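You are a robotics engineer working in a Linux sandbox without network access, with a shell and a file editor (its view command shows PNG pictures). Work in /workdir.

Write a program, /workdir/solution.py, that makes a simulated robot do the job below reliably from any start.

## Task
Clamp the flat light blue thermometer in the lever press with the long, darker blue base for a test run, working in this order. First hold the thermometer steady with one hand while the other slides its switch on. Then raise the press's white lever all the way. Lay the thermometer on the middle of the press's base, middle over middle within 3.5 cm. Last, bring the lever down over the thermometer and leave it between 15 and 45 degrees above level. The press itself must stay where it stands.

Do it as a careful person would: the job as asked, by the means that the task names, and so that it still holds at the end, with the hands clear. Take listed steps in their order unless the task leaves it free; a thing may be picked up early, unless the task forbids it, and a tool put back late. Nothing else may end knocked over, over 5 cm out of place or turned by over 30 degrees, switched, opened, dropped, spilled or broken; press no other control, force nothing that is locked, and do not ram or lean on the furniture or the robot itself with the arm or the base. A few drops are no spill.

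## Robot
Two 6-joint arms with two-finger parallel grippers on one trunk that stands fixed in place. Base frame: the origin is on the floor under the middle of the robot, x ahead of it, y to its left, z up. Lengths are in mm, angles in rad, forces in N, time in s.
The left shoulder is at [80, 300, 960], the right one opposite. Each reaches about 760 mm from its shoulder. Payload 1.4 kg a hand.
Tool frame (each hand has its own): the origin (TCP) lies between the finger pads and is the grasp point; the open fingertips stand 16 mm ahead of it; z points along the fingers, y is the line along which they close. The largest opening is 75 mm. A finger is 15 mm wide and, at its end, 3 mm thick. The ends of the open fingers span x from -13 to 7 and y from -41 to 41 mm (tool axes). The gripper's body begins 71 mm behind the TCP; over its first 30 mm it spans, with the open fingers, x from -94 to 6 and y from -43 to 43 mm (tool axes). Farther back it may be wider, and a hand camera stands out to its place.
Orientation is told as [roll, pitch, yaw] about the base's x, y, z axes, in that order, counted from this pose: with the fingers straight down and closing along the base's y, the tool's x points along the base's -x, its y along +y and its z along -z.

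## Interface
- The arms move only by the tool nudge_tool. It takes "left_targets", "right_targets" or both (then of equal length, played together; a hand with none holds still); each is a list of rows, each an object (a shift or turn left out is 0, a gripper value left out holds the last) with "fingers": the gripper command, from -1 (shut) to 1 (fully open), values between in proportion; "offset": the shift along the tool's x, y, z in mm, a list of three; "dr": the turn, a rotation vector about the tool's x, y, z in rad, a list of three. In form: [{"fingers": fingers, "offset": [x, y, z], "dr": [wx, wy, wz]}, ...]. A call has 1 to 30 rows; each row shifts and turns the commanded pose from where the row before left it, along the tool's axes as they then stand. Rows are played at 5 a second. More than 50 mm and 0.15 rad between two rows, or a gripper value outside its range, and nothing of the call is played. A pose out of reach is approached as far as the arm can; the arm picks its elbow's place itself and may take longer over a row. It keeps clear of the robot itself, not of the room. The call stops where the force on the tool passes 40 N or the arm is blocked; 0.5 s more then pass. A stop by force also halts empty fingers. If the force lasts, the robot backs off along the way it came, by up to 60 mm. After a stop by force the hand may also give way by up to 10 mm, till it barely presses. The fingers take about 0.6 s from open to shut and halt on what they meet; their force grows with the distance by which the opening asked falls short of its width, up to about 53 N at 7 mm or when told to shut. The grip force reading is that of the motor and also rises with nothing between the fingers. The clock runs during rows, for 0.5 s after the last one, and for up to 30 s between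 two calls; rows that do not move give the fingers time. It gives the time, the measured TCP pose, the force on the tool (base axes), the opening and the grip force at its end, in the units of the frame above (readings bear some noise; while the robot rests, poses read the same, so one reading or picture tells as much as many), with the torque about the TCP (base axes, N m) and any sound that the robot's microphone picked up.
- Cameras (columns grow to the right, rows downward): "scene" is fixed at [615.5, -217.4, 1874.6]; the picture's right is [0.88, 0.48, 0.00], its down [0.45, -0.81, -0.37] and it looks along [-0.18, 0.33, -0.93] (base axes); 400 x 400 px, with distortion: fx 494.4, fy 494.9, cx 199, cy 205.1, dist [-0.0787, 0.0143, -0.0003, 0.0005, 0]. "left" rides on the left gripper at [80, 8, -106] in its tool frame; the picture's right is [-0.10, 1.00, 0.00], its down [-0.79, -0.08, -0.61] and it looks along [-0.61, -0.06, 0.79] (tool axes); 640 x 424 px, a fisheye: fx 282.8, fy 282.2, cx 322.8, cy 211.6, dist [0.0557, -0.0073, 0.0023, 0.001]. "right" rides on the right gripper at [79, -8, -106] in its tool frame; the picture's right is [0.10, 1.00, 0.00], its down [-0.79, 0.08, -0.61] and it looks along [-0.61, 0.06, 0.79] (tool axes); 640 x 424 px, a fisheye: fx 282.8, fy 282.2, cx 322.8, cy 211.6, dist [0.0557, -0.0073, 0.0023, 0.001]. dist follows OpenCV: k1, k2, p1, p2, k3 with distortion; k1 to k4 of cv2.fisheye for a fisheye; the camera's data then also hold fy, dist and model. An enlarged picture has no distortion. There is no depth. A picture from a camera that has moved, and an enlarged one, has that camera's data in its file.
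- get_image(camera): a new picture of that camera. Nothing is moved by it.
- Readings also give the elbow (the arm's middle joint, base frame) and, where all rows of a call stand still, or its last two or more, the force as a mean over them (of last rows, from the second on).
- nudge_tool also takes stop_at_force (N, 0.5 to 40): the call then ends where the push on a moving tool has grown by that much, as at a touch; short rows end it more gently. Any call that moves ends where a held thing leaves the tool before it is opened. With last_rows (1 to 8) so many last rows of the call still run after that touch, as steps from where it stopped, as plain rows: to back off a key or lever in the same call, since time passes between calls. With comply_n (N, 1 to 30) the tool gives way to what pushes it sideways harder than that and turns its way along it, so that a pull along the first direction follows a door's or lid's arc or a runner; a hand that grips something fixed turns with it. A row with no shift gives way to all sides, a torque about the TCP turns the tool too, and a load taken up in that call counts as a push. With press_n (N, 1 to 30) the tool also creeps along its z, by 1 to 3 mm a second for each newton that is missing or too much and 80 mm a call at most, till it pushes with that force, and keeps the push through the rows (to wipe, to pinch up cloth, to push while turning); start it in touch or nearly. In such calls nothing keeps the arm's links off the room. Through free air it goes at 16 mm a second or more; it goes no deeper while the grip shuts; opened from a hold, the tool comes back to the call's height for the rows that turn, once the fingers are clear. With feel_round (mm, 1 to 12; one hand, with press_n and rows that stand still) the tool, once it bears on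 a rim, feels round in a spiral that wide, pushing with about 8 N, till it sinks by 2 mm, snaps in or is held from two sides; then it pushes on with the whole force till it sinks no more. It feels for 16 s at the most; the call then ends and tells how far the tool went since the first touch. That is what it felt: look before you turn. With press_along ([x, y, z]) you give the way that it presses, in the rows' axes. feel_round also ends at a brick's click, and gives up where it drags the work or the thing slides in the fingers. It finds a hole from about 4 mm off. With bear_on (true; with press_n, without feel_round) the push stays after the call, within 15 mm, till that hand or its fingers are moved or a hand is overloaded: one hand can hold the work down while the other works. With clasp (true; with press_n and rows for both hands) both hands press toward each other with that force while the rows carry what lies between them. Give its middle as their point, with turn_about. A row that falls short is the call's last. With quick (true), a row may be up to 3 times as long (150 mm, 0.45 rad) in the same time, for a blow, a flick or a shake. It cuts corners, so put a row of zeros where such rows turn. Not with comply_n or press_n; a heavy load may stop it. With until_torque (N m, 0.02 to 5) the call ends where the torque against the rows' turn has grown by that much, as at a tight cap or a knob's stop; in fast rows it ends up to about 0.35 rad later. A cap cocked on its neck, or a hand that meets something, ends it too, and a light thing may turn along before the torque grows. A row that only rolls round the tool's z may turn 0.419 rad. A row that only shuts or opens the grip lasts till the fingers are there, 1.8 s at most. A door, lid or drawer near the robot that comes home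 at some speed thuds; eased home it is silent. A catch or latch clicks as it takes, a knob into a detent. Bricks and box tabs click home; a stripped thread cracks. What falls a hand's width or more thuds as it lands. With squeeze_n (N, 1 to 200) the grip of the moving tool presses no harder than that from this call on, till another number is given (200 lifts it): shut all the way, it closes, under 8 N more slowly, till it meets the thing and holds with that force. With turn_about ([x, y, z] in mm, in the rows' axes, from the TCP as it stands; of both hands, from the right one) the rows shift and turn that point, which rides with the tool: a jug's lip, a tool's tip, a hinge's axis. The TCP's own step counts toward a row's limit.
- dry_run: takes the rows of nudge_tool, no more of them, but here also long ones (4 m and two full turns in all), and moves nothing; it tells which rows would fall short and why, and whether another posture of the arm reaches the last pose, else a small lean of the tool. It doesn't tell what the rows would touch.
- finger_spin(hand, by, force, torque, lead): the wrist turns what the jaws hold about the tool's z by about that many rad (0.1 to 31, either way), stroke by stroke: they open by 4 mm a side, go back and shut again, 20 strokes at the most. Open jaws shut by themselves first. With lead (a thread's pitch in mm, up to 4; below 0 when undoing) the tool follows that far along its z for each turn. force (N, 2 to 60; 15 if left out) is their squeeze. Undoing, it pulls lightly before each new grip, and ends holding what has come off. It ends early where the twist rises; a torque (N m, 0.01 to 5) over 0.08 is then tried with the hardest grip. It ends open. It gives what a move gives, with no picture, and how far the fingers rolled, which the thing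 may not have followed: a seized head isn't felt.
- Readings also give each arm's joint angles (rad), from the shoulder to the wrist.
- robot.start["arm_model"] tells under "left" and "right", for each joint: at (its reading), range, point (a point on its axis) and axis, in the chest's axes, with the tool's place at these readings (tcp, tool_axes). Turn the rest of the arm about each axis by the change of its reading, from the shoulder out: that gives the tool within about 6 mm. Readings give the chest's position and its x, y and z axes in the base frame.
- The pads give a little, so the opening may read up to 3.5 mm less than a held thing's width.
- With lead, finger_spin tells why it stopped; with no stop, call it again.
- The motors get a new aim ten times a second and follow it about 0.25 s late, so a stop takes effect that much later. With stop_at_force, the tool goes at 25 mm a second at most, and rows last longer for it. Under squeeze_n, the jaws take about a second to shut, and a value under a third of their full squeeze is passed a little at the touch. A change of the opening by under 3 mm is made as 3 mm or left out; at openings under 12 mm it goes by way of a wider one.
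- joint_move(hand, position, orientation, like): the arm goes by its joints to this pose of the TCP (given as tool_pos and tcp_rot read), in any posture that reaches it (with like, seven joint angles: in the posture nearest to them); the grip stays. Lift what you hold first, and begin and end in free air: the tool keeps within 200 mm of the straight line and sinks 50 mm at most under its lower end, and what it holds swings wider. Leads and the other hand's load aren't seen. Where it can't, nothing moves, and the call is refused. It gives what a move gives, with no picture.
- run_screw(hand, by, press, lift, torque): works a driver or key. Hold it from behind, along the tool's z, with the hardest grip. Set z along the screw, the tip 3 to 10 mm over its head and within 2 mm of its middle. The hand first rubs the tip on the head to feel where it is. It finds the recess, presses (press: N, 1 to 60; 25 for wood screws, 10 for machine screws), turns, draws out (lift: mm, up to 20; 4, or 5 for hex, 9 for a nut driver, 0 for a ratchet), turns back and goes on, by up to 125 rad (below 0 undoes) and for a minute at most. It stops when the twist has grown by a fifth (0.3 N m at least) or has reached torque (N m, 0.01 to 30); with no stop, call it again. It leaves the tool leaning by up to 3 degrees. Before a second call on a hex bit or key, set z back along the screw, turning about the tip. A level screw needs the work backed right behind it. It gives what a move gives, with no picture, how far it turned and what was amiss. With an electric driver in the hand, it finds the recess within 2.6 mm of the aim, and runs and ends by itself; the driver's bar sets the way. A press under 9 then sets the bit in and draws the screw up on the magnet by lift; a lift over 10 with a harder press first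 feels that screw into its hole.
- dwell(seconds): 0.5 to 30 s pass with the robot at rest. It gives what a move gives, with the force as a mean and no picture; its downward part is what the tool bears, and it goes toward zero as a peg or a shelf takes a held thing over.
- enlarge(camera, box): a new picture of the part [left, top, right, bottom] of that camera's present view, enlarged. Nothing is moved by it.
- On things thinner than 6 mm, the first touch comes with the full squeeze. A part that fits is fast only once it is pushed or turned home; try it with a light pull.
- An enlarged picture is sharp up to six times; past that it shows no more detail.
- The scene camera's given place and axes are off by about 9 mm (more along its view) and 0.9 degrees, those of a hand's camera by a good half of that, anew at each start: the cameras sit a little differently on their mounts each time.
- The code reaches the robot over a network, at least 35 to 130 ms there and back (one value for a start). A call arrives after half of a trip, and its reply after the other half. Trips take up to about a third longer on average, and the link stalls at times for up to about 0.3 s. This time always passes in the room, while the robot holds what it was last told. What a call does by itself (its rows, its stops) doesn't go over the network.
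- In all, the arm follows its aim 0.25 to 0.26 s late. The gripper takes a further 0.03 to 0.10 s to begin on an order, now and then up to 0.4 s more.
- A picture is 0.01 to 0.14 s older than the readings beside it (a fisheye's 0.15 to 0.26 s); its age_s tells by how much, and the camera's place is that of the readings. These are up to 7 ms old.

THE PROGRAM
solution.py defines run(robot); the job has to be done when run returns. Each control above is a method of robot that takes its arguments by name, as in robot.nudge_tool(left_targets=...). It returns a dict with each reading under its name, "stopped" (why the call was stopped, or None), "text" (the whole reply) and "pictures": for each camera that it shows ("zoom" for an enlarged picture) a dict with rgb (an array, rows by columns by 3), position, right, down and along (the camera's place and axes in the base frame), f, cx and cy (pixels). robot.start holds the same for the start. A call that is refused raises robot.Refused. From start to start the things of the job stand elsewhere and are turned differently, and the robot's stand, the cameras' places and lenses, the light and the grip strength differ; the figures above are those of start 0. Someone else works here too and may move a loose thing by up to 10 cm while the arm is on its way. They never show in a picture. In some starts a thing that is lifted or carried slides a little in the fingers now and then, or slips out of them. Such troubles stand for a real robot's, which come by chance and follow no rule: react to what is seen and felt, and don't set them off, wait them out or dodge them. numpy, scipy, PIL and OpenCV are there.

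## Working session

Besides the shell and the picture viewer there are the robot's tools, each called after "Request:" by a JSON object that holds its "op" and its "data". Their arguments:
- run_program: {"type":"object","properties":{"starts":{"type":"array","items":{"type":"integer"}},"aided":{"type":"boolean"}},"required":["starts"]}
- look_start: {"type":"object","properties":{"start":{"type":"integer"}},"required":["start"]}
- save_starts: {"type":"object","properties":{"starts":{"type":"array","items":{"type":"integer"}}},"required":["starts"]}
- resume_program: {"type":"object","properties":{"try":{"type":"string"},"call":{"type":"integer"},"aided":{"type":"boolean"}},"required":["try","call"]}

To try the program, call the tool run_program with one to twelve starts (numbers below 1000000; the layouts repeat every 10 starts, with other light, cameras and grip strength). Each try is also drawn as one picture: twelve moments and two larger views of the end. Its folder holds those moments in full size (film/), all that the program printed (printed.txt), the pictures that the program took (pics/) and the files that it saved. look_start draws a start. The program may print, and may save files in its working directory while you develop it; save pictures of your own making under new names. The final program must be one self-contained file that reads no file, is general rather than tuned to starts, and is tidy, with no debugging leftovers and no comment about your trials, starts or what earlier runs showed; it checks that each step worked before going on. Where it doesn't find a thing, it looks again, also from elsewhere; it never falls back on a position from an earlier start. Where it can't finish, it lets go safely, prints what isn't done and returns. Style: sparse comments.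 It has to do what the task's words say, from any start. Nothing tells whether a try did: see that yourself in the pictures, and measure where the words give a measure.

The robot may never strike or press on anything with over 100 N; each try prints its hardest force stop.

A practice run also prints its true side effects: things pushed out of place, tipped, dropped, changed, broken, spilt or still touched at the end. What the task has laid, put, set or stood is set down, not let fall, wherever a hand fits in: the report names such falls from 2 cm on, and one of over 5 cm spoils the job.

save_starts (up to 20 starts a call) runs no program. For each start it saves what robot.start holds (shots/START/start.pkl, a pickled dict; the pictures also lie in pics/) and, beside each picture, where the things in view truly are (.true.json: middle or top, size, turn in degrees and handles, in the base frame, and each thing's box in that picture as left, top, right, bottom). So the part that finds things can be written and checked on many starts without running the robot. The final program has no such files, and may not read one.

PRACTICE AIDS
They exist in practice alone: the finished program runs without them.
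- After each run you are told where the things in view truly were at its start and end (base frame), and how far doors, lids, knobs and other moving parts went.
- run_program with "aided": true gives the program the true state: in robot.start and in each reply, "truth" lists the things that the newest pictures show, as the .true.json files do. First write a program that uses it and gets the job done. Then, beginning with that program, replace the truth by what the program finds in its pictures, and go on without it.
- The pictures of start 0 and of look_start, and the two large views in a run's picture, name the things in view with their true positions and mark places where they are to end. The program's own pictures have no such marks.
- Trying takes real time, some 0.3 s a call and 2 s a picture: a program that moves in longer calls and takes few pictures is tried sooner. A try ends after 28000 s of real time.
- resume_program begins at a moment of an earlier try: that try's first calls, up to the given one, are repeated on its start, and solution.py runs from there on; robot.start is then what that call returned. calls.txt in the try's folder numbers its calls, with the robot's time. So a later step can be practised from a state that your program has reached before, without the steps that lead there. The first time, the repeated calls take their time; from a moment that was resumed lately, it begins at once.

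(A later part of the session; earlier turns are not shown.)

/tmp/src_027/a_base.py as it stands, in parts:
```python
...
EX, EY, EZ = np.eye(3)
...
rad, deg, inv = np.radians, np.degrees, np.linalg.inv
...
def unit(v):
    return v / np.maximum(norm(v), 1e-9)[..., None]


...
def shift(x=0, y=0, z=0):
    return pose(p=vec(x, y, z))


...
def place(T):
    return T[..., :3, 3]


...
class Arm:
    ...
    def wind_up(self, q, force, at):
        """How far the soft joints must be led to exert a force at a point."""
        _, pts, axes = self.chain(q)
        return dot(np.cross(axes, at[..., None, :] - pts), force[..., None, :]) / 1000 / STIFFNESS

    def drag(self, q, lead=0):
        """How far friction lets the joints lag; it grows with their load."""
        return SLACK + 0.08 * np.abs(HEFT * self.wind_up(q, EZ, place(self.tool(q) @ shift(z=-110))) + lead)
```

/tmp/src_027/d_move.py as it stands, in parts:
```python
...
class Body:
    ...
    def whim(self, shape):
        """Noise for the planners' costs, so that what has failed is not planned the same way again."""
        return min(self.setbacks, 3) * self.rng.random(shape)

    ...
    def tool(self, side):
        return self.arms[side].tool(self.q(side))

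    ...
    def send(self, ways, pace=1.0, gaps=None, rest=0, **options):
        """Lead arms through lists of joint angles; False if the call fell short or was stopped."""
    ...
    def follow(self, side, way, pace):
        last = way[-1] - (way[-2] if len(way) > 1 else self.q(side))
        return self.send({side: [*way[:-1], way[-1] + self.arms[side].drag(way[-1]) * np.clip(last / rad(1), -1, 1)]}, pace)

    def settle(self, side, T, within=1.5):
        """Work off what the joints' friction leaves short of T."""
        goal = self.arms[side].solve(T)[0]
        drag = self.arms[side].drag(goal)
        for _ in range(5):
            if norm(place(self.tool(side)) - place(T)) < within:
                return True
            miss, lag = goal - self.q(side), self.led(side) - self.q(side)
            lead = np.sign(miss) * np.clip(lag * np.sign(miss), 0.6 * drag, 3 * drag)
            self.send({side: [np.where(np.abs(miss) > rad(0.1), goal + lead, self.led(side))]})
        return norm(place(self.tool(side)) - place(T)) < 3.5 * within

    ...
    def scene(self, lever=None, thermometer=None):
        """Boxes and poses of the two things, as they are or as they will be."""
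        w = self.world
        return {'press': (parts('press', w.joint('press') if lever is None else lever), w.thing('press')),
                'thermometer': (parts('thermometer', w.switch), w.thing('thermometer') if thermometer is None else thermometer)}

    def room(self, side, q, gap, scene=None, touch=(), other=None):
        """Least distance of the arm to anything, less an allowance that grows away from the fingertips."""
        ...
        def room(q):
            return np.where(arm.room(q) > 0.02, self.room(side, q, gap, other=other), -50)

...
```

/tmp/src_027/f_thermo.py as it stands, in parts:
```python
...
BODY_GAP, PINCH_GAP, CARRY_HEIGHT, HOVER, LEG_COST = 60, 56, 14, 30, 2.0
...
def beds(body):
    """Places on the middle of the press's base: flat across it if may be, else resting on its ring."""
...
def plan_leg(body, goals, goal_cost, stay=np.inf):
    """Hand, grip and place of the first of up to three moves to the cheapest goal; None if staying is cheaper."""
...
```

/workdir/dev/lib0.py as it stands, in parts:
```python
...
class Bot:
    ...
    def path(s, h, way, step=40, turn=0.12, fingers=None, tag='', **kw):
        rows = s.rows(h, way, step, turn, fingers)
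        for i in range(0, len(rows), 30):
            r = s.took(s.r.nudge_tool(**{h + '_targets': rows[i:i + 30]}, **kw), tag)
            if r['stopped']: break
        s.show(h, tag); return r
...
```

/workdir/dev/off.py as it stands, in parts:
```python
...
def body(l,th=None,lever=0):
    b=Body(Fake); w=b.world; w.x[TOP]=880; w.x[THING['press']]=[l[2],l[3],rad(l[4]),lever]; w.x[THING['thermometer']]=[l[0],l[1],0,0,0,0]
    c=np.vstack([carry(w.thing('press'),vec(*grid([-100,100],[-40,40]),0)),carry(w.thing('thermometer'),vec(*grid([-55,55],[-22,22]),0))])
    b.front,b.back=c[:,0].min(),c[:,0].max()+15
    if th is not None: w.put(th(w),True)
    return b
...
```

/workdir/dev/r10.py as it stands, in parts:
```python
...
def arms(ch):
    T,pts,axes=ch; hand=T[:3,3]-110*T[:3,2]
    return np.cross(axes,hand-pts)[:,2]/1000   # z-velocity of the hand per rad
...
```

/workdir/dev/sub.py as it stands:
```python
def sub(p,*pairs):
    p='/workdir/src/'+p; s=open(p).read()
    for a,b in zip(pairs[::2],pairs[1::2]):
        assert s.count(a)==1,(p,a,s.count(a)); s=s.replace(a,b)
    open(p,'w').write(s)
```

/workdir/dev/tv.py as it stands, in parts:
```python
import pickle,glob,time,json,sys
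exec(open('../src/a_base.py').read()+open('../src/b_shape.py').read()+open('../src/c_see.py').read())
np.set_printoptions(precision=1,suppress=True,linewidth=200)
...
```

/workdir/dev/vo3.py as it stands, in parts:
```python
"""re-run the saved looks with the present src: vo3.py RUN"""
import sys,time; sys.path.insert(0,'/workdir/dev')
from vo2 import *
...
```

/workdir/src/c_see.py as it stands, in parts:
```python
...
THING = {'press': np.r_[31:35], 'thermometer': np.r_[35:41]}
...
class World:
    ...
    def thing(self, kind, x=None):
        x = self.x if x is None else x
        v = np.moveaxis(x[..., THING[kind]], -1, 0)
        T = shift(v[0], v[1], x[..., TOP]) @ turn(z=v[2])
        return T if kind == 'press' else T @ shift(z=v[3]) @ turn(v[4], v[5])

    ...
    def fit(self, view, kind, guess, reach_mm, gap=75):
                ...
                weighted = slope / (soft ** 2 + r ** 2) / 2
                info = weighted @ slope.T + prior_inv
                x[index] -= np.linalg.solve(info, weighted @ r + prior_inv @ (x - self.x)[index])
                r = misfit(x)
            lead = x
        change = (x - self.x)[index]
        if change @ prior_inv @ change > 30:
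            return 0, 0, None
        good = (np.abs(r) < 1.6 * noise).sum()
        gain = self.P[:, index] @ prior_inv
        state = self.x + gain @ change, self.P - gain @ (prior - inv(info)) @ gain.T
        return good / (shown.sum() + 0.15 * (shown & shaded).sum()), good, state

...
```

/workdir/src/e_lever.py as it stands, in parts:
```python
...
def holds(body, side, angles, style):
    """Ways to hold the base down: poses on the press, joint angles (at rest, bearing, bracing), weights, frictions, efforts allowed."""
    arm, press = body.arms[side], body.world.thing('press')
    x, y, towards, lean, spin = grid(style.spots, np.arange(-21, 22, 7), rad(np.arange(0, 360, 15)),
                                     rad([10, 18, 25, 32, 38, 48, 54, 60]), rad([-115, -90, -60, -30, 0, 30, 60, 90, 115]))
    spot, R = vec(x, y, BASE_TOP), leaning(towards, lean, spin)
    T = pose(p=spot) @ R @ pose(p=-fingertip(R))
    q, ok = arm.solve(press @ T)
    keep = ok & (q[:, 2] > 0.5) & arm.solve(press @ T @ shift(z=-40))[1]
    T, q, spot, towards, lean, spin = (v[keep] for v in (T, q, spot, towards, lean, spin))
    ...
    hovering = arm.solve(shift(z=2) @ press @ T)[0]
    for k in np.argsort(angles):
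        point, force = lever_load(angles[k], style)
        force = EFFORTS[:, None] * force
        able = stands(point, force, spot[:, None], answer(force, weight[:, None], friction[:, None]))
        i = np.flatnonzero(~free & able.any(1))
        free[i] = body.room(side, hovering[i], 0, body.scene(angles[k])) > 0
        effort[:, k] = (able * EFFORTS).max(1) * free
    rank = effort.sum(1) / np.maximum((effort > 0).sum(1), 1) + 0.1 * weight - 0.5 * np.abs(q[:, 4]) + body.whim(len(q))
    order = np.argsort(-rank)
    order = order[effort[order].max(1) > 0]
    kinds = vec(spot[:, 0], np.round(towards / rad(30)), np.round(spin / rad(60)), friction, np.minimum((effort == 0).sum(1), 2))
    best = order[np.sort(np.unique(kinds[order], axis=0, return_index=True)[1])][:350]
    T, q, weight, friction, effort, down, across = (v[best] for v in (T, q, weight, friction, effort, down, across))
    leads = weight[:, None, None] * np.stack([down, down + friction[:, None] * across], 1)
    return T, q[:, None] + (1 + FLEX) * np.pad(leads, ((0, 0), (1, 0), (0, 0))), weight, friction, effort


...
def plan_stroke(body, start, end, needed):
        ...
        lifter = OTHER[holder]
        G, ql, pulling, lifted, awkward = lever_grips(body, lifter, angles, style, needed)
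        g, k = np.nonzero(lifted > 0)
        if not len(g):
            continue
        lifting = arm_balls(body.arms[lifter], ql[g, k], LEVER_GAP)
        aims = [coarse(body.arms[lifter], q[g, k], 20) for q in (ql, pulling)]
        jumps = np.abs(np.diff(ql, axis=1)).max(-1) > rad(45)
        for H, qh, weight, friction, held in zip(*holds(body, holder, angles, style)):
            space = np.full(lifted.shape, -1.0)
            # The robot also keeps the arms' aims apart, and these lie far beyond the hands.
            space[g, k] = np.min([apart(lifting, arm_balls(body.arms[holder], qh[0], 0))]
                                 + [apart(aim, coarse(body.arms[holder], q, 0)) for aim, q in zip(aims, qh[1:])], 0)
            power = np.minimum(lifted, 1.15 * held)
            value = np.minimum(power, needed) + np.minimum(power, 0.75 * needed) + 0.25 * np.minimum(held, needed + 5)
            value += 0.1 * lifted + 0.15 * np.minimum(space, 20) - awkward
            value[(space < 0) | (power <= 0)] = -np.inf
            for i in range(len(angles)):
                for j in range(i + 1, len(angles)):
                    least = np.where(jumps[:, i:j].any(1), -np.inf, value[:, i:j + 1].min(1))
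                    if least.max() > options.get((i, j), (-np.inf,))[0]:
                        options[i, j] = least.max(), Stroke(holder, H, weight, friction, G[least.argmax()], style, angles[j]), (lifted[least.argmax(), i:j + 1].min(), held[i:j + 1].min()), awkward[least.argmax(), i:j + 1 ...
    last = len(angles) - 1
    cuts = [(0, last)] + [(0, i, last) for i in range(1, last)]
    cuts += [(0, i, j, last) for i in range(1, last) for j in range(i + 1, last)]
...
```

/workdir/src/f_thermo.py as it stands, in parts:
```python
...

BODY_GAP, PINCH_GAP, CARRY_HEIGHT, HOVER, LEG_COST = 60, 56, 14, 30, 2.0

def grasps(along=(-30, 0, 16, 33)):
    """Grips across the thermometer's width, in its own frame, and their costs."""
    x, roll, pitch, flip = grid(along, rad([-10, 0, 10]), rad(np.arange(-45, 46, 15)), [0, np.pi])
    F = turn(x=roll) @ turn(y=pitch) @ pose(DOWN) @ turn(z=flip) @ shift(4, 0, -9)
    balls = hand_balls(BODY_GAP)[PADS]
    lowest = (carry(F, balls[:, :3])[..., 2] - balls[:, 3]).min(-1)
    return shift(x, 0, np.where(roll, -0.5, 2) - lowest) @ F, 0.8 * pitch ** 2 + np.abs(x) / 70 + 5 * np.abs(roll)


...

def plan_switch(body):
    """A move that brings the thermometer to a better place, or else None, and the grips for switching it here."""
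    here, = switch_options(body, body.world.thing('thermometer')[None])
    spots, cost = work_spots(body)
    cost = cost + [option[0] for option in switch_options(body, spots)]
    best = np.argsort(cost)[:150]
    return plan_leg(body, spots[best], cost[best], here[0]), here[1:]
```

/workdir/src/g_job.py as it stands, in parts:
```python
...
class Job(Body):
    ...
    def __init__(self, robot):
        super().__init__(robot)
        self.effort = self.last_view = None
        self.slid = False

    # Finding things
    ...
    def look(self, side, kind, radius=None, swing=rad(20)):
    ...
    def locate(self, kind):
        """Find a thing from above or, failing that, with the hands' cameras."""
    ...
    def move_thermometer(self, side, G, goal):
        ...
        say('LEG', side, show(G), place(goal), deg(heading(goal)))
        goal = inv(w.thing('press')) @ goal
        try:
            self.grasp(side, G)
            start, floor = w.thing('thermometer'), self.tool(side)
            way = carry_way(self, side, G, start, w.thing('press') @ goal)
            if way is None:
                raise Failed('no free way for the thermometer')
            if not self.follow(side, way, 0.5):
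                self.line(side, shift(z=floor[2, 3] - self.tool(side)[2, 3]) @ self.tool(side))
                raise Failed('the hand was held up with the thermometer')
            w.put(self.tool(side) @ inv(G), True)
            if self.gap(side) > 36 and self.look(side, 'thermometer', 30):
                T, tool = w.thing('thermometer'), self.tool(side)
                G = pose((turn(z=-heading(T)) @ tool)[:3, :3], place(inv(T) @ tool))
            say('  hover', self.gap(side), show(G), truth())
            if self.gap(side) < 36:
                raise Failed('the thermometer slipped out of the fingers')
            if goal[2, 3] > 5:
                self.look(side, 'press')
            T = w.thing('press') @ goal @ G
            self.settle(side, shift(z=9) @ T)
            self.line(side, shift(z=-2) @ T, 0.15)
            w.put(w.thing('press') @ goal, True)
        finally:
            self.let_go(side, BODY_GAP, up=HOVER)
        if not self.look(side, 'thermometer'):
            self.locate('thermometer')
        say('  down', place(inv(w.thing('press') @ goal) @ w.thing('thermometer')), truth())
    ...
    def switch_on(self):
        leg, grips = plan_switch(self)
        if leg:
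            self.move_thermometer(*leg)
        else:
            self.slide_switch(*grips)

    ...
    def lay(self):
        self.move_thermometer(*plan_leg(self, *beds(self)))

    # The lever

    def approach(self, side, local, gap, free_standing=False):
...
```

```bash
cd /workdir && cp -r src /tmp/src_028 && python - <<'E'
import sys; sys.path.insert(0,'/workdir/dev')
from sub import sub
sub('c_see.py',
"""        good = (np.abs(r) < 1.6 * noise).sum()
        gain""",
"""        ok[ok] = np.abs(r) < 1.6 * noise
        # Glare may wash out the thermometer's marks; a lever edge of any contrast is easily matched.
        weight = np.where(shaded, 1.15 if kind == 'press' else np.where(ok, 1, 0.4), 1)
        gain""",
"        return good / (shown.sum() + 0.15 * (shown & shaded).sum()), good, state",
"        return ok.sum() / weight[shown].sum(), ok.sum(), state")
sub('d_move.py',
"    def settle(self, side, T, within=1.5):",
'''    def convey(self, side, way, weight):
        """Keep close to a way with a load: each joint is led by its friction and by the weight."""
        arm, lag, led = self.arms[side], 0, []
        for before, q in zip([self.q(side), *way], way):
            lag = np.clip(lag + (q - before) / rad(0.5), -1, 1)
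            led.append(q + lag * arm.drag(q) + arm.wind_up(q, weight * EZ, place(arm.tool(q))))
        return self.send({side: led}, 0.5)

    def settle(self, side, T, within=1.5):''')
sub('f_thermo.py',
"BODY_GAP, PINCH_GAP, CARRY_HEIGHT, HOVER, LEG_COST = 60, 56, 14, 30, 2.0",
"BODY_GAP, PINCH_GAP, CARRY_HEIGHT, HOVER, LEG_COST, THERMOMETER_WEIGHT = 60, 56, 18, 30, 2.0, 0.9",
"""    return shift(x, 0, np.where(roll, -0.5, 2) - lowest) @ F, 0.8 * pitch ** 2 + np.abs(x) / 70 + 5 * np.abs(roll)
""",
"""    G = shift(x, 0, np.where(roll, -0.5, 2) - lowest) @ F
    grazing = np.maximum(0.4 - unit(place(G @ shift(80, 0, -106)) - [0, 0, 22])[:, 2], 0)
    return G, 0.8 * pitch ** 2 + np.abs(x) / 70 + 5 * np.abs(roll) + 3 * grazing
""",
"def plan_switch(body):", "def plan_switch(body, handicap):",
"cost[best], here[0]), here[1:]", "cost[best], here[0] + handicap), here[1:]")
sub('e_lever.py',
'''    """Ways to hold the base down: poses on the press, joint angles (at rest, bearing, bracing), weights, frictions, efforts allowed."""''',
'''    """Ways to hold the base down: pose, joint angles (at rest, bearing, bracing), weight, friction, efforts allowed, cost."""''',
"""    rank = effort.sum(1) / np.maximum((effort > 0).sum(1), 1) + 0.1 * weight - 0.5 * np.abs(q[:, 4]) + body.whim(len(q))
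""",
"""    tight = np.zeros(len(q))
    tight[free] = 0.3 * np.maximum(10 - body.room(side, hovering[free], 0, {'thermometer': body.scene()['thermometer']}), 0)
    rank = effort.sum(1) / np.maximum((effort > 0).sum(1), 1) + 0.1 * weight - 0.5 * np.abs(q[:, 4]) - tight + body.whim(len(q))
""",
"T, q, weight, friction, effort, down, across = (v[best] for v in (T, q, weight, friction, effort, down, across))",
"T, q, weight, friction, effort, tight, down, across = (v[best] for v in (T, q, weight, friction, effort, tight, down, across))",
"weight, friction, effort\n\n\ndef lever_grips", "weight, friction, effort, tight\n\n\ndef lever_grips",
"for H, qh, weight, friction, held in zip(", "for H, qh, weight, friction, held, tight in zip(",
"np.minimum(space, 20) - awkward\n", "np.minimum(space, 20) - awkward - tight\n")
sub('g_job.py',
"        self.slid = False\n", "        self.slid, self.goes_here = False, 0\n",
"if not self.follow(side, way, 0.5):", "if not self.convey(side, way, THERMOMETER_WEIGHT):",
"""                self.look(side, 'press')
            T = w.thing('press') @ goal @ G""",
"""                self.look('scene', 'press', 30)
                self.look(side, 'press')
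            T = w.thing('press') @ goal @ G""",
"""        leg, grips = plan_switch(self)
""",
"""        leg, grips = plan_switch(self, 2 * self.goes_here)
        self.goes_here = 0 if leg else self.goes_here + 1
""",
"""        self.move_thermometer(*plan_leg(self, *beds(self)))
""",
"""        self.move_thermometer(*plan_leg(self, *beds(self)))
        for kind in THING:
            self.locate(kind)
""")
E
sh dev/mk.sh; sed -n 1,40p dev/fake.py; cat dev/vo3.py
```

```text
import sys,pickle,runpy,os,numpy as np
os.chdir('/tmp')
class R:
    start=pickle.load(open('/workdir/shots/3/start.pkl','rb'))
    def __getattr__(s,k): return lambda **kw: {}
runpy.run_path('/workdir/solution.py')['run'](R()); print('ok')
"""re-run the saved looks with the present src: vo3.py RUN"""
import sys,time; sys.path.insert(0,'/workdir/dev')
from vo2 import *
n=sys.argv[1]; old={}
import re
for l in open(f'/workdir/runs/{n}/out.txt'):
    m=re.match(r'  see (\d+) \S+ press \S+ \((\S+), (\d+)\).*j(\S+)',l)
    if m: old[int(m[1])]=(m[2],m[3],m[4])
ad=World.adopt; log=[]
def adopt(s,*a): r=ad(s,*a); log.append(round(float(r),2)); return r
World.adopt=adopt
for i,(w,v,e) in setup(n).items():
    if e['kind']!='press': continue
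    log.clear(); t=time.time(); radius,swing,_=e['a']; L=e['truth']['pill crusher lever']['now']
    if abs(deg(w.x[LEVER])-L)>8: continue
    if abs(deg(w.x[LEVER])-L)>1.5: w.P[LEVER,LEVER]+=0.06**2
    if v.side!='scene': w.postures[v.side]=v.q+0.2
    x0=w.x.copy(); ok=w.see(v,'press',radius,swing,0.52)
    if ok and radius>20: ok=w.see_lever(v)
    D=inv(w.relative(v,'press',e['x1']))@w.relative(v,'press',w.x)
    print(i,v.side[0],radius,'old',*old[i],'new',int(ok),log,'L %.1f>%.1f true %.1f'%(deg(x0[LEVER]),deg(w.x[LEVER]),L),'vs old',place(D).round(),'%.1fs'%(time.time()-t))
```

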